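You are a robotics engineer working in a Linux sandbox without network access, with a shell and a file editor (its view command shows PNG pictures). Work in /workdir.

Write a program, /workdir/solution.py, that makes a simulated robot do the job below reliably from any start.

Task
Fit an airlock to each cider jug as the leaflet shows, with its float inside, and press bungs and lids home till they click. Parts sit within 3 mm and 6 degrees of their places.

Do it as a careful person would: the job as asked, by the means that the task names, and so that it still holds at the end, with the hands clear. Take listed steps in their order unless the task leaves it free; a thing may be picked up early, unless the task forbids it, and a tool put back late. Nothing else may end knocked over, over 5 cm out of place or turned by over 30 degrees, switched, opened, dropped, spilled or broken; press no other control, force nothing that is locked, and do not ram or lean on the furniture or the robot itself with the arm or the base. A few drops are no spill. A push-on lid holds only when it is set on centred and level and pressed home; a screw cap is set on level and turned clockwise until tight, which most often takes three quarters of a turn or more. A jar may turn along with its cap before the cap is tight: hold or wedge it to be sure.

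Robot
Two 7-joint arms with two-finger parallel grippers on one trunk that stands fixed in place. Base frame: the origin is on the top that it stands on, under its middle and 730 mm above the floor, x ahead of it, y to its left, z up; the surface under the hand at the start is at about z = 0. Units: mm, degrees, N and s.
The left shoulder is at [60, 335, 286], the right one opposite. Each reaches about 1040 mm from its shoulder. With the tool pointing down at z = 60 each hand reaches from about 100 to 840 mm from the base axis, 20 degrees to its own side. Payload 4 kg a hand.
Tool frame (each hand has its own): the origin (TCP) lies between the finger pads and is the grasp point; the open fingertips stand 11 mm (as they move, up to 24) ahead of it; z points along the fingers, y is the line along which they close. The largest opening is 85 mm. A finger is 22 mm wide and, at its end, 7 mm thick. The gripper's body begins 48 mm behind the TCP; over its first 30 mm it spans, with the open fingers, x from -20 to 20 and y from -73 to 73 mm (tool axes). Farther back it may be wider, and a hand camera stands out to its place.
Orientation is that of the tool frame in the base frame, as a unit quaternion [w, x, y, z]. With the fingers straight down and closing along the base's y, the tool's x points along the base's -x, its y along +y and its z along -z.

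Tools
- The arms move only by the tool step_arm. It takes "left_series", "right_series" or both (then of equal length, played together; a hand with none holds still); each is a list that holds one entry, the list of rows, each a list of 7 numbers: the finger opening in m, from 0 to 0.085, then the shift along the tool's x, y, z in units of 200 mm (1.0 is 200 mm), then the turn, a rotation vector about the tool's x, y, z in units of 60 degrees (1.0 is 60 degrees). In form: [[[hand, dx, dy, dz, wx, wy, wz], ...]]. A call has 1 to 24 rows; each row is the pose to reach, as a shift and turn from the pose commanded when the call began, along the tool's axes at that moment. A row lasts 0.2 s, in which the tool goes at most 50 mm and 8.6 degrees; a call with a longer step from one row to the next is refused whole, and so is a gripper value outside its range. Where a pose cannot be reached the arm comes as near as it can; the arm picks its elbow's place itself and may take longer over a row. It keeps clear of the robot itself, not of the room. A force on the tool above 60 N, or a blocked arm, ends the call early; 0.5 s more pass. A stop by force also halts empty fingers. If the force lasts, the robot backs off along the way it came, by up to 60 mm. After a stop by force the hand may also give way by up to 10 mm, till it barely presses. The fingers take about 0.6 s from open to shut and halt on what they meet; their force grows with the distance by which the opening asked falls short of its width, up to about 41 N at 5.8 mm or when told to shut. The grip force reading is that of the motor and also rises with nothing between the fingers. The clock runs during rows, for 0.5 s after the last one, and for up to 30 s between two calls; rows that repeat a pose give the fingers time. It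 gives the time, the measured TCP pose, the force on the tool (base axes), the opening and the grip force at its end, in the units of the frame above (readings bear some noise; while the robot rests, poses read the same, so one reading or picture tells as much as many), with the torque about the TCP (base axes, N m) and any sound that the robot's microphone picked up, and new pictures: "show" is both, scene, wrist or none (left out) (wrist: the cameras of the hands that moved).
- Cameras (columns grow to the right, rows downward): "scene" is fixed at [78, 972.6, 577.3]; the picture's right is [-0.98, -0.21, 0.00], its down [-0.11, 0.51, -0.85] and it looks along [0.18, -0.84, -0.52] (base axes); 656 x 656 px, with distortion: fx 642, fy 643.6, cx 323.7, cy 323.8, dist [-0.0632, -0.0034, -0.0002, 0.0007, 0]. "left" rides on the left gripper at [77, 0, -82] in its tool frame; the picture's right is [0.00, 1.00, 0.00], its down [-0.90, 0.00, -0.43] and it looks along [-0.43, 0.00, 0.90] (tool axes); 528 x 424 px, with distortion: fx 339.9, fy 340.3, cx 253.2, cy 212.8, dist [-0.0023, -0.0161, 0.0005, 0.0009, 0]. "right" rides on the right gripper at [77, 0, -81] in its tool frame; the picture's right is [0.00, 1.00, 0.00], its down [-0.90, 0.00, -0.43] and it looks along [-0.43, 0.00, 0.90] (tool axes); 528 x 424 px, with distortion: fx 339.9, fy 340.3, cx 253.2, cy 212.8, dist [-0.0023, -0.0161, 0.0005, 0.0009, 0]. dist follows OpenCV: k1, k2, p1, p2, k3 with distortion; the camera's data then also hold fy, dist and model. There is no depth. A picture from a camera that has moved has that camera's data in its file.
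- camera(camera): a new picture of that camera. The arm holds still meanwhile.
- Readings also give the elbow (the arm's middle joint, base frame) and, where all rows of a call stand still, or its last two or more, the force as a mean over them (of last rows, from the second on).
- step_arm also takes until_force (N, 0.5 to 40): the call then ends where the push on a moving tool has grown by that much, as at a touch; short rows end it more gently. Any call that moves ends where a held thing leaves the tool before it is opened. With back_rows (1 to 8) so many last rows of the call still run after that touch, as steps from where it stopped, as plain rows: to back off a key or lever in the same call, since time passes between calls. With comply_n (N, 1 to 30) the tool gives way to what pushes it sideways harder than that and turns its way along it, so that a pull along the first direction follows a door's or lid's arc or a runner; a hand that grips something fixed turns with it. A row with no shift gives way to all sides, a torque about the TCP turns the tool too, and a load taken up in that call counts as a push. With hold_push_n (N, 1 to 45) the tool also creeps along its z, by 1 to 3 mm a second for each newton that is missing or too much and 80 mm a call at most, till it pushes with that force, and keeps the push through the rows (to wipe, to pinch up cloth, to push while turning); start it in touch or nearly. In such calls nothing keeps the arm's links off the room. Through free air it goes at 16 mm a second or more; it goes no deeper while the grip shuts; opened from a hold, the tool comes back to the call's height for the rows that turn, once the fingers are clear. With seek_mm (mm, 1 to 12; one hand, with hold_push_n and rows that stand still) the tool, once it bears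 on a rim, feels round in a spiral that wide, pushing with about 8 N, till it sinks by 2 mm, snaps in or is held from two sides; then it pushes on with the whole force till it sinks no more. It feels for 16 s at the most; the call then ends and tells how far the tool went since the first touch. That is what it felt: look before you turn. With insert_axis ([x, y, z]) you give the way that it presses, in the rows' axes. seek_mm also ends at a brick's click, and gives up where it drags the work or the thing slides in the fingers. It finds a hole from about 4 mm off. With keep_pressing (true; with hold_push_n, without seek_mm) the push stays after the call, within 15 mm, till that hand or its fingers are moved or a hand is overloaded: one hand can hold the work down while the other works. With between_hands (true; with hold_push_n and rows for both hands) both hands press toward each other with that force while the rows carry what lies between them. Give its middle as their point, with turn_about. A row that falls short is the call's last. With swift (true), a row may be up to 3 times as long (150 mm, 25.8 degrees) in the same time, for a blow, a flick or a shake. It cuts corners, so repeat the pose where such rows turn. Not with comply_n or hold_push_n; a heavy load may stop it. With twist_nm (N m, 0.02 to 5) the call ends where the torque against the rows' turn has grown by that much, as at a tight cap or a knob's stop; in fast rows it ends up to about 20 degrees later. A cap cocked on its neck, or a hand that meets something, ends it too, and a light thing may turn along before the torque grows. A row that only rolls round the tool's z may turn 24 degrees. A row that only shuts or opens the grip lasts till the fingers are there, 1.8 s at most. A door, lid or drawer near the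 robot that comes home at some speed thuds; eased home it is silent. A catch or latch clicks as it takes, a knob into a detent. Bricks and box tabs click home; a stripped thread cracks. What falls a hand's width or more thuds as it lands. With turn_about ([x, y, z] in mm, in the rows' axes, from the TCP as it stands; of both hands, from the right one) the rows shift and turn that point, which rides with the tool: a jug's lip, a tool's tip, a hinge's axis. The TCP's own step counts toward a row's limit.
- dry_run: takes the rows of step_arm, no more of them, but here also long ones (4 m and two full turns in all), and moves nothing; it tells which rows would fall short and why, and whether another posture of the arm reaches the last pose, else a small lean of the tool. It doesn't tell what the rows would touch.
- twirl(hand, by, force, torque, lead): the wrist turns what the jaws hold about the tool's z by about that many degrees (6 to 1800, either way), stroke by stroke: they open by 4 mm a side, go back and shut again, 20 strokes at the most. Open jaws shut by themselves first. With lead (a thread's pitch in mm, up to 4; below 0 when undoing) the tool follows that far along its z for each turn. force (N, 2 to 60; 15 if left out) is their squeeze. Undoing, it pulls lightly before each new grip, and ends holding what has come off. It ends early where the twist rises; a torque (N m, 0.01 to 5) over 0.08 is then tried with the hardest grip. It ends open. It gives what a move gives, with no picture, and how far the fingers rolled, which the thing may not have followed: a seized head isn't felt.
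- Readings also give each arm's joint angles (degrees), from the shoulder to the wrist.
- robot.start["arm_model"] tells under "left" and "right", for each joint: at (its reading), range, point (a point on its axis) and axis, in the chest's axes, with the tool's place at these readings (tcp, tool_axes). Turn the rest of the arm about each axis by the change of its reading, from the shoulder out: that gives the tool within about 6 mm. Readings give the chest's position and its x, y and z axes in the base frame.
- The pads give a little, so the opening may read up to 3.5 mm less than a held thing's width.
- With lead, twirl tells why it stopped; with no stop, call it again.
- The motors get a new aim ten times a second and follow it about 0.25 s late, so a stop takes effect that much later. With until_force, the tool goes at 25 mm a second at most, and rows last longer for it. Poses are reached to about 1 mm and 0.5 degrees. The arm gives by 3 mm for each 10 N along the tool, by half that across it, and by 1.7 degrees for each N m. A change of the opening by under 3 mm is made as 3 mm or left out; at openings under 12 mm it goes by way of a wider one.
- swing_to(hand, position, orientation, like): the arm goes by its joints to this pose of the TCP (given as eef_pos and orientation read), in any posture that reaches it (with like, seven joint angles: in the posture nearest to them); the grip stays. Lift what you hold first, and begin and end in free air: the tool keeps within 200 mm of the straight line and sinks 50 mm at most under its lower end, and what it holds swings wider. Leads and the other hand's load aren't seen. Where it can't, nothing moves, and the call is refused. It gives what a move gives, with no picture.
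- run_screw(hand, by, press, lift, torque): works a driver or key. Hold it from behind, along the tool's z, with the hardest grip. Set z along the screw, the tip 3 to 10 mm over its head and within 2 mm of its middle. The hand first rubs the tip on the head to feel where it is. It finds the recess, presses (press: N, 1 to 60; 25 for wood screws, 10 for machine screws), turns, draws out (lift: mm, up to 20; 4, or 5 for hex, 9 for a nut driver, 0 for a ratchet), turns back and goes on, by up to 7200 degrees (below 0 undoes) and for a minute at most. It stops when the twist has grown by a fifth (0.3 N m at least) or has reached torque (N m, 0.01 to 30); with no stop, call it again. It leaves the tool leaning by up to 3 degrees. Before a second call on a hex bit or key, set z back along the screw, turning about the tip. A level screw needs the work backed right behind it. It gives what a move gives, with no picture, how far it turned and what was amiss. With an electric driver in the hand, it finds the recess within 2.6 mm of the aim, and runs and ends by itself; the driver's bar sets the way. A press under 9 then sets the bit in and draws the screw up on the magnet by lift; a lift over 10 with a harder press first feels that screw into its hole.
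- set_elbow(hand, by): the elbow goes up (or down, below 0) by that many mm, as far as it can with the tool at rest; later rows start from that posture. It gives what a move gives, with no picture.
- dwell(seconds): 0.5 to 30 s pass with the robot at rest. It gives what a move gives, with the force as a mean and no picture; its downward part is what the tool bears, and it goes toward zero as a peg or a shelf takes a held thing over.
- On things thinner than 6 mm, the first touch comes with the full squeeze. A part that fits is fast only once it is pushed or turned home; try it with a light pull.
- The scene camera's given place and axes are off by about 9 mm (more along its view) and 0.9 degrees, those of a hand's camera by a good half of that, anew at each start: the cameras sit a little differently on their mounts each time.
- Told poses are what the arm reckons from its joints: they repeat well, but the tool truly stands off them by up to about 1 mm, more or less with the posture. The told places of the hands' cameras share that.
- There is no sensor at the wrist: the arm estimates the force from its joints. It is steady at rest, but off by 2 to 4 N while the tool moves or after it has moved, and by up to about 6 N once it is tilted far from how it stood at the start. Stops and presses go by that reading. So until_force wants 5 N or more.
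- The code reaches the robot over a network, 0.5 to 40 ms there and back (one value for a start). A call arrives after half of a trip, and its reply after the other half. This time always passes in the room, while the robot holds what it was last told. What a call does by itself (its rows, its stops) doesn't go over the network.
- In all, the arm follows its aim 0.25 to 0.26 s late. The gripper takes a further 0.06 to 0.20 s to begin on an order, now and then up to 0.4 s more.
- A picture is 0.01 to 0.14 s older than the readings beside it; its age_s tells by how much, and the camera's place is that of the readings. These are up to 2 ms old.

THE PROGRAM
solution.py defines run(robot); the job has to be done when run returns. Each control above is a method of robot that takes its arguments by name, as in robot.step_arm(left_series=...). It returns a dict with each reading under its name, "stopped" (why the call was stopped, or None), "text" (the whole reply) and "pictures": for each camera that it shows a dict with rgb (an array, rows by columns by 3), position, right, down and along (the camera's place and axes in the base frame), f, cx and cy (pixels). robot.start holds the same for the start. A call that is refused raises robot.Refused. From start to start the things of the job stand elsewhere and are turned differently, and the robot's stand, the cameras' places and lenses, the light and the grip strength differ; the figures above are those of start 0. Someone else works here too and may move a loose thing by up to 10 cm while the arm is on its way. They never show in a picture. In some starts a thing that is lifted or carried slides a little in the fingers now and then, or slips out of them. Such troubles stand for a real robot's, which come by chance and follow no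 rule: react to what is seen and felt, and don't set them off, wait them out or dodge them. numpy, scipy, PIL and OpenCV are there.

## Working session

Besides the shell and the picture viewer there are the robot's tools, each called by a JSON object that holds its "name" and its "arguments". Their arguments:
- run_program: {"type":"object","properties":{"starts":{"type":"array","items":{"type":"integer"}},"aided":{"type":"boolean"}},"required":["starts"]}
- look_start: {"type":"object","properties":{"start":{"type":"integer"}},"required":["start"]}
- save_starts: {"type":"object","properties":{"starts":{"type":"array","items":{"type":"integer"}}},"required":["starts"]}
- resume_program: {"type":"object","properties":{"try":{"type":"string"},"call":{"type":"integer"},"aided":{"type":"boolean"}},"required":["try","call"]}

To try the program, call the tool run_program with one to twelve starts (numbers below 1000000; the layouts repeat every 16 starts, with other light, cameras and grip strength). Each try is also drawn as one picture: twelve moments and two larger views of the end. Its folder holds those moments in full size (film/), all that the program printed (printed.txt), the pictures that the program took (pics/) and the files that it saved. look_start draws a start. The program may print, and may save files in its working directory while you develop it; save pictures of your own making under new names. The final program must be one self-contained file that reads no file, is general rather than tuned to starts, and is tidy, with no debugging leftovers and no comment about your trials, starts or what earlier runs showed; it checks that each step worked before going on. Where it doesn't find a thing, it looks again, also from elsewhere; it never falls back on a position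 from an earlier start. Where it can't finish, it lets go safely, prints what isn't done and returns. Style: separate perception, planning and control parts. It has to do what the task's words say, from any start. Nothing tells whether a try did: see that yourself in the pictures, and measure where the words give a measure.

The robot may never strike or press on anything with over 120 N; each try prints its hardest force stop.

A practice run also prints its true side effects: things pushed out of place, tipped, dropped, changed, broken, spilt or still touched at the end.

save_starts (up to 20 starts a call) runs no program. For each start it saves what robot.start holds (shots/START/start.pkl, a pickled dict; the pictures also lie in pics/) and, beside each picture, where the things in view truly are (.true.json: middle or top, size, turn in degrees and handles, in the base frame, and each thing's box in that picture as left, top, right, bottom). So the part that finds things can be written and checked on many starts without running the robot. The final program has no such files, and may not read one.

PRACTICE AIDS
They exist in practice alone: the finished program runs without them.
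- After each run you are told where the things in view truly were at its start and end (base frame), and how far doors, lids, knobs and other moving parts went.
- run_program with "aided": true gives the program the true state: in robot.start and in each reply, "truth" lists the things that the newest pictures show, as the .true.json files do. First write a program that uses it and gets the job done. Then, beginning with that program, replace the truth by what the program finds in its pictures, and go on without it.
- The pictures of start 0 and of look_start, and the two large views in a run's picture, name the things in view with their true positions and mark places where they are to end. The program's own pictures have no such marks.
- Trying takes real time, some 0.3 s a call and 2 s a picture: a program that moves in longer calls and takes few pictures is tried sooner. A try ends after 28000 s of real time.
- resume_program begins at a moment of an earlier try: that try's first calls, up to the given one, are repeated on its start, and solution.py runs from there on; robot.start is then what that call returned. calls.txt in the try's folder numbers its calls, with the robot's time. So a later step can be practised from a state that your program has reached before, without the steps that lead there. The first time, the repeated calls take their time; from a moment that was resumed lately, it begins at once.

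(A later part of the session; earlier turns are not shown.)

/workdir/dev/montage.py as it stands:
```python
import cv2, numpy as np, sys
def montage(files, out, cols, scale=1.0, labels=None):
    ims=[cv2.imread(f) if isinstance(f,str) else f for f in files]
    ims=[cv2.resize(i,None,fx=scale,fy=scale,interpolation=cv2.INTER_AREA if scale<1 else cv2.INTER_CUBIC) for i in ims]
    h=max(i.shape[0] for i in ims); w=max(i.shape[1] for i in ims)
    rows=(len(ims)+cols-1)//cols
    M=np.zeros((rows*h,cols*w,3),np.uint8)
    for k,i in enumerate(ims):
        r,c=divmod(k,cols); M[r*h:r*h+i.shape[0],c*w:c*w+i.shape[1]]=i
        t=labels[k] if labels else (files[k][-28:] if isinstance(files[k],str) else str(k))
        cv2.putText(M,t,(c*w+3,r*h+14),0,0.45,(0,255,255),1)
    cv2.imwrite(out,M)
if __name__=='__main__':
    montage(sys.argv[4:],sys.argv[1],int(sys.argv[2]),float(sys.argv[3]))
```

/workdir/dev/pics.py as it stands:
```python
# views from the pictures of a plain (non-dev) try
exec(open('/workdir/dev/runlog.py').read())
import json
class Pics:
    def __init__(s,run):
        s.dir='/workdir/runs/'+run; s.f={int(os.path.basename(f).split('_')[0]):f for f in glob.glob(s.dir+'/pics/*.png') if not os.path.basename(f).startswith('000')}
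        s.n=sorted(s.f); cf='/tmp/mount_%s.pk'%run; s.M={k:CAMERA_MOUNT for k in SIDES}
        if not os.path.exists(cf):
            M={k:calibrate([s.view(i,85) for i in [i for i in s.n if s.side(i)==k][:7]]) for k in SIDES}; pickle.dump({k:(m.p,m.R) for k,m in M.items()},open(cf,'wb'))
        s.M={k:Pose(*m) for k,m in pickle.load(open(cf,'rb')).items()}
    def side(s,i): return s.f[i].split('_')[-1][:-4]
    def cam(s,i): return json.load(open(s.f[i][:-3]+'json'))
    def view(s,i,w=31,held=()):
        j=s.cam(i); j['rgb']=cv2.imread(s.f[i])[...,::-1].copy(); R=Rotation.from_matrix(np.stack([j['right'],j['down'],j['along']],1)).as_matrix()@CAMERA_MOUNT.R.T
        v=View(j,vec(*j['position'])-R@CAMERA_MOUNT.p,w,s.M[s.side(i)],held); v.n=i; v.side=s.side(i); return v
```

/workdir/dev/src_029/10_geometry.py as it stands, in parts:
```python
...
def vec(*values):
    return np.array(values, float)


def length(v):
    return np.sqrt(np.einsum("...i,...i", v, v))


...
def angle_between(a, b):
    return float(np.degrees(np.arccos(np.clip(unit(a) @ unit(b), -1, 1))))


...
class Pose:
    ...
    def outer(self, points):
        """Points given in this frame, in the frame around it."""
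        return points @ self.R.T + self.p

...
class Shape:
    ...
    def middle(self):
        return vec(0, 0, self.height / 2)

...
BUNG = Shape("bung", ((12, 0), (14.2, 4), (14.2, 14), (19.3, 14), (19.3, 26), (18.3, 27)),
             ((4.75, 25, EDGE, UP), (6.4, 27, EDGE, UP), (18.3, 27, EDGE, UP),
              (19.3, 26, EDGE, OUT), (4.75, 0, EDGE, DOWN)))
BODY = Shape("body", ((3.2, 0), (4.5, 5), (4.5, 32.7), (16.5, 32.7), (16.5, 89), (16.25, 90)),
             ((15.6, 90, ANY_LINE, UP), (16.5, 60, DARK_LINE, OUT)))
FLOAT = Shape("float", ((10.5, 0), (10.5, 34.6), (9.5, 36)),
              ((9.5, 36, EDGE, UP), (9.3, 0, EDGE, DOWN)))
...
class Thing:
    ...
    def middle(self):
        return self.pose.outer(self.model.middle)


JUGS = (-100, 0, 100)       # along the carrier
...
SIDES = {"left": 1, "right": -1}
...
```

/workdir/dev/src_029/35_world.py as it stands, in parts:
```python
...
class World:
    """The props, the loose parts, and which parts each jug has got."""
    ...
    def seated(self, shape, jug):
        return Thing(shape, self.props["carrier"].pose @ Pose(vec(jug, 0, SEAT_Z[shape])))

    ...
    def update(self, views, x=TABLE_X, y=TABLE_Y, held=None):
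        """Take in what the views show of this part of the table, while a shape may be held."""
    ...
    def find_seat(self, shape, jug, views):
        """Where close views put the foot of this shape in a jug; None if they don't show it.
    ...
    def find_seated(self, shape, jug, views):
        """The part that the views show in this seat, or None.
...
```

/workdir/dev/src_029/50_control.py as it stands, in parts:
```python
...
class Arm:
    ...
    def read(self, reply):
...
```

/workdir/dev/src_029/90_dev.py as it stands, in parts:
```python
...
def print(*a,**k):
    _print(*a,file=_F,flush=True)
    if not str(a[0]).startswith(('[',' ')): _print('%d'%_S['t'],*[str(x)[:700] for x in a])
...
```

```bash
cd /workdir && sed -n 1108,1160p solution.py && sed -n 1955,2420p solution.py
```

```text
    def is_known(self):
        return "carrier" in self.props and "leaflet" in self.props

    def screens_for(self, jug):
        return solids_of(self.seated(*fit) for fit in self.fitted if fit[1] != jug)

    def find_seat(self, shape, jug, views):
        """Where close views put the foot of this shape in a jug; None if they don't show it.

        The carrier's known place follows what is seen.
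        """
        carrier, screens = self.props["carrier"], self.screens_for(jug)
        if shape is BUNG:
            seen = best_fit(CARRIER, [carrier.pose], views, LEVEL, 6, screens=screens)
            if seen.score < LEAST_PROP_SUPPORT:
                return None
            seat = seen.pose.outer(vec(jug, 0, SEAT_Z[BUNG]))
        else:
            base = BUNG if shape is BODY else BODY
            seen = refit(self.seated(base, jug), views, (1.5, 1.5, 1, 1, 1, 0), screens)
            if seen is None:
                return None
            top = seen.pose.outer(base.height * Z)
            seat = top + (SEAT_Z[shape] - SEAT_Z[base] - base.height) * Z
        carrier.pose = carrier.pose.shifted((seat - self.seated(shape, jug).pose.p) * vec(1, 1, 0))
        return seat

    def find_seated(self, shape, jug, views):
        """The part that the views show in this seat, or None.

        A float has to fit them better than the bare tube does, or a float that stands on it.
        """
        part, slack = self.seated(shape, jug), (2, 2, 1.5, 1.5, 1.5, 0)
        screens = self.screens_for(jug) + self.props["carrier"].solids
        seen = refit(part, views, slack, screens, limit=5.5)
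        if seen and shape is FLOAT:
            tube = best_fit(TUBE, [self.seated(BODY, jug).pose], views, (1, 1, 0.5, 0, 0, 0), 3)
            perched = best_fit(FLOAT, [part.pose.shifted((FLOAT.height - 1) * Z)], views, slack, 6,
                               pivot=FLOAT.middle, screens=screens)
            return seen if seen.score > max(tube.score, perched.score) else None
        return seen if seen and angle_between(seen.pose.z, Z) < 6 else None


# ======================================================================================
# Planning: the arms' postures, the room that they need, and routes
# ======================================================================================

UPPER_ARM, FOREARM, WRIST = 420.8, 314.4, 309.5
FINGERS_DOWN = np.diag([-1.0, 1, -1])
JOINTS_LEAST = vec(-150, -50, -170, 14, -165, 14, -168)
JOINTS_MOST = vec(150, 110, 170, 143.5, 165, 114, 168)
EASE_LEAST = vec(40, 15, 10, 25, 40, 16, 20)
EASE_MOST = vec(75, 15, 10, 12, 40, 12, 20)


# ======================================================================================
# Control: both arms at work
# ======================================================================================

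class Worker:
    """The skills that the job is made of. Each checks its result, or raises a Setback."""

    def __init__(self, robot):
        self.arms = {side: Arm(robot, side) for side in SIDES}
        self.world = World()
        self.unpressed = []     # (shape, jug): set in, but not yet pressed home
        self.silent = set()     # (shape, jug): pressed with the whole force, with no click
        self.off_centre = {}    # jug: the seat of its float, and how far aside that hangs
        self.drags = Counter()  # jug: how often its float was drawn towards the middle
        self.bound_for = None   # the jug that the part in hand is for

    @property
    def holder(self):
        return next((arm for arm in self.arms.values() if arm.held), None)

    def room(self, side, but=None):
        """An arm's room, once the other arm is out of the way (unless that holds something)."""
        other = self.arms[OTHER[side]]
        return self.room_among(self.arms[side], but, other.solids if other.held
                               else parked(other.side).solids(WIDE_OPEN))

    def room_among(self, arm, but, solids):
        unseen = [] if self.world.is_known else [UNSEEN]
        return Room(arm.posture, self.world.solids(but) + unseen + solids, arm.load)

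    def go(self, arm, tool):
        other = self.arms[OTHER[arm.side]]
        if not other.held:
            self.park(other)
        self.travel(arm, tool)

    def park(self, arm):
        if length(arm.tool.p - parked(arm.side).tool.p) > 10:
            self.travel(arm, parked(arm.side).tool)

    def travel(self, arm, tool):
        """Straight there if that is near and clear; else up, over and down."""
        goal = Posture.reaching(arm.side, tool)
        for _ in range(3 if goal else 0):
            room = self.room_among(arm, None, self.arms[OTHER[arm.side]].solids)
            near = (length(tool.p - arm.tool.p) < 130
                    and np.abs(goal.joints - arm.posture.joints).max() < 30)
            if near and room.crowding([arm.tool, tool], arm.opening) < 0.4:
                arm.move(tool)
                return
            route = (room.route(goal, arm.opening)
                     or room.with_less_margin().route(goal, arm.opening))
            if route:
                arm.follow(route, goal)
                return
            if any(room.open_above(arm.posture, arm.opening)):
                break
            arm.move(arm.tool.shifted(20 * (Z - arm.tool.z)), touch=12)
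        raise NoWay(f"the {arm.side} arm has no way to {tool.p.round()}")

    def views_from(self, arm, postures):
        views = []
        for posture in postures:
            with suppress(NoWay):
                self.go(arm, posture.tool)
                views.append(arm.look())
        return views

    def survey(self):
        """Look over the whole table with both hands, and learn how their cameras sit."""
        everything = []
        for arm in reversed(self.arms.values()):
            views = self.views_from(arm, survey_postures(arm.side))
            arm.mount = calibrate(views)
            for view in views:
                view.mount = arm.mount
            everything += views
        self.world.update(everything)

    def look_at(self, point, distance, tilts, count):
        """Views of a point from several sides, by the hand that can take them best."""
        arms = [self.holder] if self.holder else self.arms.values()
        plans = {arm: plan_looks_around(self.room(arm.side), point, self.world.fixed_solids(),
                                        distance, tilts, arm.opening, count) for arm in arms}
        arm = max(plans, key=lambda arm: (len(plans[arm]), -length(arm.tool.p - point)))
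        return self.views_from(arm, plans[arm])

    def take_in(self, views, place, half):
        """Bring what is known of the table around a place up to date. True if that could be."""
        if len(views) >= 2:
            x, y = place[:2, None] + vec(-half, half)
            self.world.update(views, x, y, self.holder and self.holder.held.model)
        return len(views) >= 2

    def look_around(self, place):
        point = vec(*place[:2], floor_height(place, self.world.fixed_solids()) + 20)
        self.take_in(self.look_at(point, 380, (0, 20, 35), 4), place, 240)

    def inspect(self, part):
        """Look at a loose part from close by."""
        if self.take_in(self.look_at(part.middle, 240, (25, 50), 4), part.middle, 110):
            self.world.note_inspected(part.middle)
        else:
            part.inspected = True

    def check_seat(self, shape, jug, clicked=False):
        """Look into a seat, and count its part as fitted if it is there. True if it is."""
        top = self.world.seated(shape, jug).pose.outer(shape.height * Z)
        steep = (10,) if shape is FLOAT else (15, 30)   # a float shows only from straight above
        seen = None
        self.world.fitted.append((shape, jug))
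        try:
            views = self.look_at(top, 190, steep, 2)
            seen = views and self.world.find_seated(shape, jug, views)
        finally:
            if not seen:
                self.world.fitted.remove((shape, jug))
        if seen and HANDLING[shape].loose and not clicked:
            self.unpressed.append((shape, jug))
        if seen and shape is FLOAT:
            self.check_centring(seen, jug, views)
        return bool(seen)

    def check_centring(self, seen, jug, views):
        """Measure a float against its cup. It is wanted well within the limit, if that can be."""
        seat = self.world.find_seat(FLOAT, jug, views)
        if seat is None:
            seat = self.world.seated(FLOAT, jug).pose.p
        offset = (seen.pose.outer(FLOAT.height * Z) - seat) * vec(1, 1, 0)
        allowed = min(1.1 + 0.4 * self.drags[jug], 2.7)
        if length(offset) > allowed or angle_between(seen.pose.z, Z) > 2.5 + allowed:
            self.off_centre[jug] = seat, offset

    def check_hold(self, arm, views):
        """Measure how the part lies in the fingers."""
        name = arm.held.model.name
        if arm.grip_force < 6:
            arm.let_go()
            raise Setback(f"the {name} isn't in the hand", arm.tool.p)
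        seen = find_in_hand(arm.held, views)
        if seen is None:
            self.set_down(arm)
            raise Setback(f"the {name} lay askew in the hand", arm.tool.p)
        expected, arm.held = arm.held, seen
        if seen.pose.z @ expected.pose.z < 0:
            raise Setback(f"the {name} is the other way round")

    def grip(self, arm, part, grasp, pick, slack, screens):
        """Go to a part, look once more at how it lies, and close the fingers on it."""
        arm.set_opening(pick.opening)
        self.go(arm, backed_off(pick.tool))
        seen = refit(part, [arm.look()], slack, screens)
        if seen is None:
            raise Setback(f"the {part.model.name} isn't where it was", part.middle)
        tool = pick.tool.turned(turn_onto(part.pose.z, seen.pose.z), part.middle)
        tool = tool.shifted(seen.middle - part.middle)
        if arm.approach(tool) and length(arm.tool.p - tool.p) > 2.5:
            arm.move(backed_off(tool), 10)
            raise Setback(f"something is in the way to the {part.model.name}", part.middle)
        arm.take(part.model, grasp)

    def fetch(self, shape):
        errands = Errands(self.world, shape, self.room)
        errand = errands.first()
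        if errand is None:
            raise Setback(f"no {shape.name} can be taken", errands.parts[0].middle)
        arm, part = self.arms[errand.side], errand.part
        pick = errands.pick(arm.side, part, errand.grasp)
        tilt = 0.0 if abs(part.pose.z[2]) > 0.999 else 1.5
        self.grip(arm, part, errand.grasp, pick, (2.5, 2.5, 0.3, tilt, tilt, 3),
                  self.world.solids(but=part))
        self.world.loose.remove(part)
        self.bound_for = errand.jug
        arm.move(lifted(arm.tool, part, self.room(arm.side).carrying([])), 8)
        self.check_hold(arm, [arm.look()])

    def deliver(self, arm):
        """Set the held part in; where the grasp doesn't allow it, arrange for another one."""
        shape, room = arm.held.model, self.room(arm.side).carrying([])
        jugs = sorted(self.world.open_jugs(shape), key=lambda jug: jug != self.bound_for)
        for jug in jugs:
            place = plan_place(room, self.world.seated(shape, jug), arm.grasp)
            if place:
                self.set_in(arm, jug, place.tool)
                return
        taker = self.arms[OTHER[arm.side]]
        taker_room = self.room_among(taker, None, [])
        grasps = placing_grasps(taker_room, [self.world.seated(shape, jug) for jug in jugs])
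        offer = plan_offer(room.carrying(arm.load), arm.held, arm.opening, taker_room, grasps)
        if offer:
            self.hand_over(arm, offer.tool, taker, grasps)
        else:
            self.set_down(arm)

    def hand_over(self, giver, offer, taker, grasps):
        self.go(giver, offer)
        self.check_hold(giver, [giver.look()])
        part = Thing(giver.held.model, giver.tool @ giver.held.pose)
        giver_solids = giver.posture.solids(giver.opening)
        taking = plan_taking(self.room_among(taker, None, giver_solids), part, grasps)
        try:
            if taking is None:
                raise Setback("the other hand can't reach the part")
            self.grip(taker, part, *taking, (2, 2, 2, 1.5, 1.5, 1.5), giver_solids)
            if taker.grip_force < 6:
                taker.let_go()
                taker.move(backed_off(taker.tool), 10)
                raise Setback("the other hand didn't get hold of the part")
        except Setback:
            if giver.grip_force >= 6:
                self.set_down(giver)
            raise
        giver.let_go()
        giver.move(backed_off(giver.tool), 8)
        self.check_hold(taker, [taker.look()])

    def set_down(self, arm):
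        """Lay the held part on a free spot: down till it, or else a finger, meets the table."""
        afterwards = Errands(self.world, arm.held.model, lambda side, part: Room(
            parked(side), self.world.solids() + parked(OTHER[side]).solids(WIDE_OPEN)))
        spot = plan_set_down(self.room(arm.side), arm.held, arm.opening,
                             self.world.table_spots(), afterwards.is_handy)
        if spot is None:
            raise Setback("there is no free spot on the table")
        self.go(arm, backed_off(spot.tool))
        arm.approach(spot.tool)
        fingers = spot.tool.outer(hand_skin(round(arm.opening))[0])[:, 2].min()
        if not arm.move(spot.tool.shifted(-(fingers + 6) * Z), 1.0, touch=6):
            arm.move(backed_off(spot.tool), 10)
            raise Setback("the table wasn't felt", spot.tool.p)
        arm.move(arm.tool.shifted(1.5 * Z))
        part = Thing(arm.held.model, arm.tool @ arm.held.pose)
        arm.let_go()
        arm.move(backed_off(arm.tool), 10)
        self.world.loose.append(part)

    def close_looks(self, arm, hover, point):
        tools = plan_close_looks(self.room(arm.side), hover, point, arm.opening)
        views = []
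        for tool in tools or [hover]:
            if views:
                arm.move(tool)
            else:
                self.go(arm, tool)
            views.append(arm.look())
        return views

    def set_in(self, arm, jug, release):
        shape = arm.held.model
        handling, nominal = HANDLING[shape], self.world.seated(shape, jug).pose.p
        mouth = vec(*nominal[:2], handling.mouth_z)
        hover = hover_over(release, shape, arm.grasp)
        views = self.close_looks(arm, hover, mouth)
        self.check_hold(arm, views)
        seat = self.world.find_seat(shape, jug, views)
        if seat is None:
            seat = self.world.find_seat(shape, jug, self.look_at(mouth, 220, (15, 30), 2))
            if seat is None:
                raise Setback("the jug isn't where it was", nominal)
            self.go(arm, hover)
            self.check_hold(arm, [arm.look()])
        clicks = arm.clicks
        self.lower(arm, release, seat)
        arm.let_go()
        arm.move(arm.tool.shifted(BACK_OFF * Z), 8)
        if not self.check_seat(shape, jug, clicked=arm.clicks > clicks):
            raise Setback(f"the {shape.name} isn't in its seat", nominal)

    def lower(self, arm, release, seat):
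        """Bring the held part down into its seat, trying to the sides where it lands on a rim."""
        shape = arm.held.model
        handling = HANDLING[shape]
        upright = turn_onto((release @ arm.held.pose).z, Z) @ release.R
        home = Pose(seat - upright @ arm.held.pose.p, upright)
        mouth = handling.mouth_z - SEAT_Z[shape]
        deepest = release_height(shape, arm.grasp) - SEAT_Z[shape]
        aim = deepest + (handling.gap if deepest <= handling.loose else 0)
        arm.move(home.shifted((mouth + HOVER) * Z))
        for offset in search_pattern(handling.play):
            if arm.approach(home.shifted(offset + (mouth + 3) * Z)):
                break
            arm.move(home.shifted(offset + aim * Z), 0.6 if shape is LID else 1.5, touch=6)
            height = arm.tool.p[2] - home.p[2]
            if deepest + 2 < height < mouth - 4 and shape in (BUNG, BODY):
                arm.move(home.shifted(offset + aim * Z), 1.5, touch=16)
                height = arm.tool.p[2] - home.p[2]
            if height < deepest + min(5, (mouth - deepest) / 2):
                if shape is not LID or not self.has_swung(arm):
                    return
                break
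            arm.move(home.shifted(offset + (mouth + 10) * Z), 5)
        arm.move(home.shifted((mouth + HOVER) * Z), 8)
        arm.misses += 1
        if arm.misses > 1:
            self.set_down(arm)
        raise Setback(f"the {shape.name} didn't go in", None if arm.held else arm.tool.p)

    @staticmethod
    def has_swung(arm):
        """Whether the held part has turned in the fingers, as a lid does that catches on a rim."""
        seen = find_in_hand(arm.held, [arm.look()])
        return seen is not None and angle_between(seen.pose.z, arm.held.pose.z) > 6

    def centre_float(self, jug):
        """A float hangs loose on its tube: draw it to the middle with a fingertip on its top."""
        seat, offset = self.off_centre.pop(jug)
        self.world.fitted.remove((FLOAT, jug))
        self.drags[jug] += 1
        touch = min((plan_touch(self.room(side), seat) for side in SIDES), key=cost_of)
        if touch is None:
            raise Setback("no hand can reach into the cup", seat)
        arm, drag = self.arms[touch.posture.side], -offset - BACKLASH * unit(offset)
        top = touch.tool.shifted(-drag / 2)
        arm.set_opening(touch.opening)
        self.go(arm, top.shifted(OVER_CUP * Z))
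        if not arm.approach(top.shifted(4 * Z)):
            arm.move(top.shifted(-2 * Z), 0.8, touch=9)
            arm.play(drag, rows=4)
        arm.play(5 * Z, rows=5)
        arm.move(touch.tool.shifted(OVER_CUP * Z), 5)
        if not self.check_seat(FLOAT, jug):
            raise Setback("the float isn't in its seat", seat)

    def press_home(self, shape, jug):
        seat = self.world.seated(shape, jug)
        press = min((plan_press(self.room(side), seat) for side in SIDES), key=cost_of)
        if press is None:
            raise Setback(f"no hand can press the {shape.name}")
        arm = self.arms[press.posture.side]
        arm.set_opening(0)
        self.go(arm, press.tool.shifted(HOVER * Z))
        arm.move(press.tool.shifted(6 * Z), 5, touch=9)
        if arm.press(press.tool):
            self.silent.discard((shape, jug))
        elif (shape, jug) not in self.silent:
            self.silent.add((shape, jug))
            raise Setback(f"the {shape.name} didn't click", seat.pose.p)
        self.unpressed.remove((shape, jug))


# ======================================================================================
# The task
# ======================================================================================

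SEARCH_SPOTS = [vec(x, y, 0) for y in range(-500, 751, 250) for x in (200, 450)]
MOST_STEPS = 50
MOST_SETBACKS = 10


def spots_from(place):
    return sorted(SEARCH_SPOTS, key=lambda spot: length((spot - place)[:2]))


class Stage:
    """One step of the leaflet: a part of one shape for each jug."""

    def __init__(self, worker, shape):
        self.worker, self.world, self.shape = worker, worker.world, shape
        self.unsearched = spots_from(self.world.props["carrier"].pose.p)

    @property
    def is_done(self):
        worker = self.worker
        return not (self.world.open_jugs(self.shape) or worker.unpressed or worker.off_centre)

    def carry_out(self):
        """Work till each jug has its part. False if that can't be done."""
        trouble, setbacks = None, 0
        for _ in range(MOST_STEPS):
            if self.is_done:
                return True
            try:
                if trouble:
                    place, trouble = trouble.place, None
                    self.recover(place)
                elif not self.advance():
                    print(f"No further {self.shape.name} was found.")
                    return False
            except Setback as setback:
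                print(f"Setback: {setback}.")
                trouble, setbacks = setback, setbacks + 1
                if setbacks > MOST_SETBACKS:
                    return False
        return False

    def advance(self):
        """Do the next thing that there is to do. False if there is none."""
        worker, parts = self.worker, self.world.loose_parts(self.shape)
        unclear = [part for part in parts if needs_inspection(part)]
        if worker.holder:
            worker.deliver(worker.holder)
        elif worker.unpressed:
            worker.press_home(*worker.unpressed[0])
        elif worker.off_centre:
            worker.centre_float(min(worker.off_centre))
        elif unclear:
            worker.inspect(unclear[0])
        elif parts:
            worker.fetch(self.shape)
        elif self.unsearched:
            worker.look_around(self.unsearched.pop(0))
        else:
            return self.check_seats(self.world.open_jugs(self.shape))
        return True

    def check_seats(self, jugs):
        return any(self.worker.check_seat(self.shape, jug) for jug in jugs)

    def recover(self, place):
        """After a setback: find out what the hands hold, and what is now at its place."""
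        worker, world = self.worker, self.world
        for arm in worker.arms.values():
            arm.play()
            if arm.held and arm.grip_force < 6:
                arm.let_go()
        if place is None:
            return
        self.unsearched = spots_from(place)
        near = [jug for jug in world.open_jugs(self.shape) if not worker.holder
                and length((world.seated(self.shape, jug).pose.p - place)[:2]) < 80]
        if not self.check_seats(near):
            worker.look_around(place)
            self.check_seats(near)


def find_the_work(worker):
    """Survey the table, and search it spot by spot if that isn't enough. True if it was found."""
    worker.survey()
    for spot in spots_from(vec(350, 200, 0)):
        if not worker.world.is_known:
            worker.look_around(spot)
    return worker.world.is_known


def stand_clear(worker):
    """Lay down what a hand still holds, and take both arms out of the way."""
    for arm in sorted(worker.arms.values(), key=lambda arm: arm.held is None):
        try:
            if arm.held:
                worker.set_down(arm)
            worker.park(arm)
        except Setback as setback:
            print(f"The {arm.side} arm stays where it is: {setback}.")


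def report(worker):
    missing = [f"{len(worker.world.open_jugs(shape))} x {shape.name}" for shape in ORDER
               if worker.world.open_jugs(shape)]
    missing += [f"the click of a {shape.name}" for shape, _ in {*worker.unpressed, *worker.silent}]
    missing += ["the centring of a float"] * len(worker.off_centre)
    print(f"Not done: {', '.join(missing)}." if missing else "All three airlocks are fitted.")


def run(robot):
    worker = Worker(robot)
    try:
        if find_the_work(worker):
            for shape in ORDER:
                if not Stage(worker, shape).carry_out():
                    break
    except Setback as setback:
        print(f"Setback: {setback}.")
    stand_clear(worker)
    report(worker)
```

```bash
cd /workdir && cat dev/t70.py; cat dev/load.py; ls runs/029_start3004/pics | tail -24; ls runs/029_start3004/film; for d in runs/029_*; do echo $d; cat $d/printed.txt; done
```

```text
# python dev/t70.py run from to [cols] : tile the program's own pictures of calls from..to
import sys,glob,json,cv2,numpy as np,os
run,a,b=sys.argv[1],int(sys.argv[2]),int(sys.argv[3]); cols=int(sys.argv[4]) if len(sys.argv)>4 else 4
times={int(l.split()[0]):l.split()[1] for l in open('/workdir/runs/%s/calls.txt'%run)}
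ims=[]
for f in sorted(glob.glob('/workdir/runs/%s/pics/*.png'%run)):
    n=int(os.path.basename(f).split('_')[0])
    if a<=n<=b:
        j=json.load(open(f[:-3]+'json')); im=cv2.resize(cv2.imread(f),(396,318),interpolation=cv2.INTER_AREA); s='%s %ss %s'%(os.path.basename(f)[:-4],times.get(n),np.round(j['position']).astype(int).tolist())
        cv2.putText(im,s,(4,14),0,.45,(0,0,0),3); cv2.putText(im,s,(4,14),0,.45,(255,255,255),1); ims.append(im)
rows=-(-len(ims)//cols); A=np.zeros((rows*318,cols*396,3),'u1')
for k,i in enumerate(ims): A[k//cols*318:k//cols*318+318,k%cols*396:k%cols*396+396]=i
cv2.imwrite('/tmp/a.png',A); print(len(ims))
import glob,pickle,sys,time
for _f in sorted(glob.glob('/workdir/dev/src/[0-8]*.py')): exec(compile(open(_f).read(),_f,'exec'))
sys.path.insert(0,'/workdir/dev')
from montage import montage
np.set_printoptions(precision=2,suppress=True,linewidth=200)
SETS=sorted(glob.glob('/workdir/runs/00[78]*/log.pkl'),key=lambda f:f.split('start')[1])
def mkview(l,mount=CAMERA_MOUNT):
    v=View(l['pic'],l['p'],l['w'],mount); v.side=l.get('side'); v.tag=l['tag']; return v
def overlay(view,items,centre,half=70,S=4,gamma=1,screens=()):
    u=view.project(np.asarray(centre,float)); x0,y0=int(u[0])-half,int(u[1])-half
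    M=np.array([[S,0,-S*x0+S/2-.5],[0,S,-S*y0+S/2-.5]],float)
    im=cv2.warpAffine(view.rgb[...,::-1],M,(2*half*S,2*half*S),flags=cv2.INTER_CUBIC)
    if gamma!=1: im=(255*(im/255.)**gamma).astype('u1')
    for model,pose in items:
        c=visible_curves(model,pose,view,screens)
        for p,k in zip(view.project(c.points),c.look):
            q=M@[*p,1]; cv2.circle(im,(int(q[0]*16),int(q[1]*16)),18,{0:(0,255,0),1:(255,0,255),-1:(255,255,0)}[int(k)],-1,cv2.LINE_AA,4)
    return im
import os
def loadset(f):
    D=pickle.load(open(f,'rb')); cf=f.replace('log.pkl','mount.pkl')
    if not os.path.exists(cf):
        M={s:calibrate([mkview(l) for l in D['log'] if l['side']==s and l['tag']=='survey']) for s in ('left','right')}
        pickle.dump({s:(m.p,m.R) for s,m in M.items()},open(cf,'wb'))
    M={s:Pose(*x) for s,x in pickle.load(open(cf,'rb')).items()}
    return [mkview(l,M[l['side']]) for l in D['log']],D['truth']
NAMES={'bung':'bored bung','body':'airlock body','float':'airlock float','lid':'airlock lid'}
def composite(V,pose,w,h,res,how='median'):
    ims=[]
    xs=(np.arange(int(w/res))+.5)*res-w/2; ys=(np.arange(int(h/res))+.5)*res-h/2
    P=pose.outer(np.stack([*np.meshgrid(xs,-ys),np.zeros((len(ys),len(xs)))],-1))
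    for v in V:
        ok=v.shows(P); 
        if ok.mean()<.02: continue
        u=v.project(P).astype('f4'); im=cv2.remap(v.rgb,u[...,0],u[...,1],cv2.INTER_CUBIC).astype('f4'); im[~ok]=np.nan; ims.append(im)
    import warnings; warnings.simplefilter('ignore')
    im=np.nan_to_num((np.nanmedian if how=='median' else np.nanmean)(ims,0)).astype('u1')[...,::-1].copy()
    return im
def ticks(im,w,h,res,step=10):
    for x in np.arange(-np.floor(w/2/step)*step,w/2,step):
        u=int((x+w/2)/res); L=3 if x%50 else 8; cv2.line(im,(u,im.shape[0]//2-L),(u,im.shape[0]//2+L),(0,255,0),1)
    for y in np.arange(-np.floor(h/2/step)*step,h/2,step):
        v=int((y+h/2)/res); L=3 if y%50 else 8; cv2.line(im,(im.shape[1]//2-L,v),(im.shape[1]//2+L,v),(0,255,0),1)
    return im
def tpose(T,name,z=0):
    t=[t for t in T if t['name']==name][0]; return Pose(vec(*t['centre'][:2],z),rotation(t['yaw']*Z))
466_right.json
466_right.png
468_right.json
468_right.png
473_right.json
473_right.png
477_right.json
477_right.png
479_right.json
479_right.png
496_right.json
496_right.png
501_right.json
501_right.png
506_right.json
506_right.png
508_right.json
508_right.png
513_right.json
513_right.png
517_right.json
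517_right.png
519_right.json
519_right.png
00_0s.png
01_28s.png
02_67s.png
03_103s.png
04_165s.png
05_231s.png
06_292s.png
07_405s.png
08_504s.png
09_624s.png
10_857s.png
11_926s.png
runs/029_start3004
All three airlocks are fitted.
runs/029_start3006
Setback: the bung isn't in the hand.
All three airlocks are fitted.
runs/029_start3008
All three airlocks are fitted.
runs/029_start3009
Setback: the body isn't where it was.
All three airlocks are fitted.
runs/029_start3010
All three airlocks are fitted.
runs/029_start3011
All three airlocks are fitted.
runs/029_start3012
All three airlocks are fitted.
runs/029_start3013
All three airlocks are fitted.
runs/029_start3014
All three airlocks are fitted.
runs/029_start3015
Setback: the bung isn't in the hand.
Setback: the float isn't where it was.
All three airlocks are fitted.
runs/029_start3017
All three airlocks are fitted.
runs/029_start3021
Setback: the float isn't in the hand.
Setback: the left arm was stopped: stopped (left hand): the held thing left the tool; the commanded pose is now the measured one.
No further float was found.
Not done: 1 x float, 3 x lid.
```

```bash
cd /workdir && python dev/t70.py 029_start3004 420 520 4
```

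```text
19
```

View /tmp/a.png

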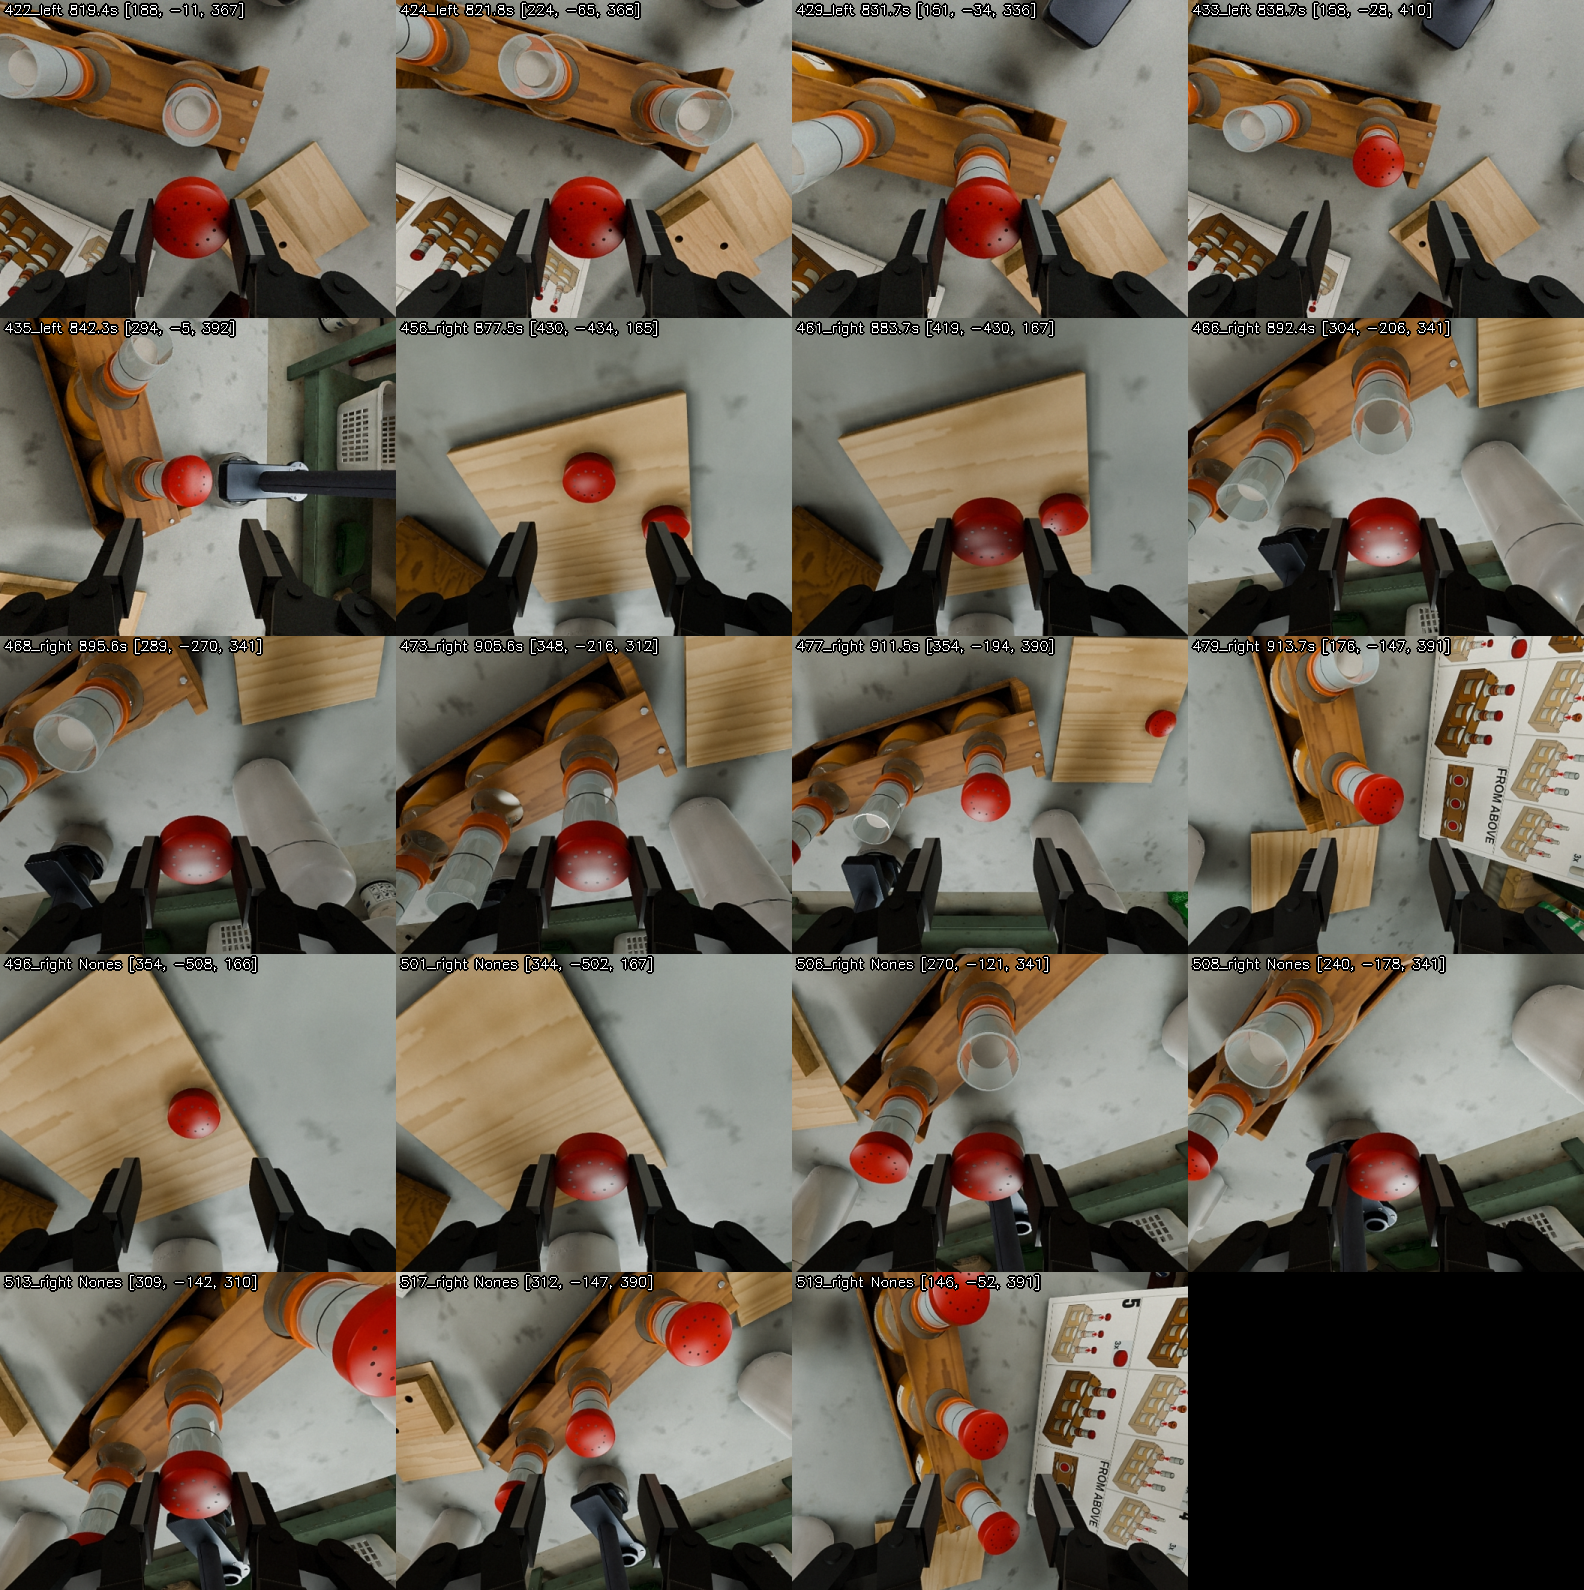

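```bash
cd /workdir && cat > dev/t73.py <<'EOF'
# floats against their cups, from the pictures of plain tries (all steep pairs, in order)
exec(open('/workdir/dev/pics.py').read())
run=sys.argv[1]; P=Pics(run); W=World()
sur=[i for k in SIDES for i in [i for i in P.n if P.side(i)==k][:7]]
W.update([P.view(i,85) for i in sur]); W.fitted=[(s,j) for s in (BUNG,BODY) for j in JUGS]
out=[]
for jug in JUGS:
    top=W.seated(FLOAT,jug).pose.outer(36*Z); ids=[]
    for i in P.n:
        if i in sur: continue
        c=P.cam(i); d=vec(*c['position'])-top
        if length(d)<215 and angle_between(d,Z)<24 and angle_between(-d,vec(*c['along']))<32: ids.append(i)
    res=[]
    for a,b in zip(ids,ids[1:]):
        if b-a>6 or a<P.n[len(P.n)//2]: continue
        V=[P.view(a,38),P.view(b,38)]
        seat=W.find_seat(FLOAT,jug,V)
        if seat is None: continue
        f=W.find_seated(FLOAT,jug,V)
        if f is None: continue
        res.append('%d/%d: %.1fmm z%.0f %.1fdeg'%(a,b,length((f.middle-seat)[:2]),f.middle[2],angle_between(f.pose.z,Z)))
    out.append('  jug %4d  '%jug+' | '.join(res))
print(run+'\n'+'\n'.join(out))
EOF
nproc; ls runs | grep 029 | grep -v 3021 | OMP_NUM_THREADS=1 xargs -P 4 -n1 python dev/t73.py 2>&1
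```

```text
2
029_start3004
  jug -100  393/395: 1.4mm z192 0.2deg | 404/406: 0.5mm z192 0.4deg
  jug    0  322/324: 0.6mm z191 0.2deg
  jug  100  348/351: 1.9mm z191 0.4deg | 361/363: 0.7mm z191 0.1deg | 422/424: 0.9mm z190 0.7deg | 424/429: 0.8mm z191 1.0deg
029_start3009
  jug -100  413/415: 0.6mm z191 0.8deg
  jug    0  442/444: 1.4mm z192 0.2deg | 454/456: 0.2mm z192 0.0deg
  jug  100  384/386: 0.5mm z192 0.7deg
029_start3008
  jug -100  399/401: 0.8mm z192 0.7deg
  jug    0  369/371: 0.6mm z192 0.4deg
  jug  100  328/330: 1.4mm z193 0.4deg | 339/341: 0.4mm z192 0.3deg
029_start3006
  jug -100  388/390: 1.1mm z192 0.6deg | 400/402: 0.4mm z192 0.8deg
  jug    0  359/361: 0.9mm z192 0.6deg
  jug  100  441/443: 1.2mm z192 0.2deg | 458/460: 0.5mm z191 0.2deg
029_start3011
  jug -100  351/353: 0.7mm z192 0.4deg
  jug    0  380/382: 0.8mm z192 0.1deg
  jug  100  408/410: 2.8mm z192 0.1deg | 419/421: 0.2mm z191 0.3deg
029_start3010
  jug -100  347/350: 0.3mm z192 0.8deg
  jug    0  293/295: 0.8mm z191 0.4deg
  jug  100  319/321: 0.5mm z192 0.4deg
029_start3012
  jug -100  298/300: 0.4mm z191 0.5deg
  jug    0  372/374: 0.9mm z192 0.4deg
  jug  100  327/330: 2.1mm z192 0.5deg | 343/345: 0.4mm z191 0.3deg
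029_start3013
  jug -100  391/393: 0.3mm z191 2.0deg
  jug    0  349/351: 1.4mm z191 0.5deg | 361/363: 0.2mm z191 1.5deg
  jug  100  308/310: 1.9mm z191 0.6deg | 320/323: 0.8mm z192 0.8deg
029_start3014
  jug -100  362/364: 0.5mm z192 0.2deg
  jug    0  390/392: 0.0mm z192 0.2deg
  jug  100  334/337: 0.5mm z191 0.2deg
029_start3015
  jug -100  386/388: 0.7mm z191 0.7deg
  jug    0  459/461: 0.5mm z192 0.3deg
  jug  100  412/414: 1.0mm z191 0.4deg | 572/574: 0.9mm z192 0.1deg | 574/579: 0.9mm z191 0.1deg
029_start3017
  jug -100  364/366: 1.0mm z191 0.2deg
  jug    0  335/337: 0.6mm z192 0.5deg
  jug  100  395/397: 0.0mm z192 0.6deg
```

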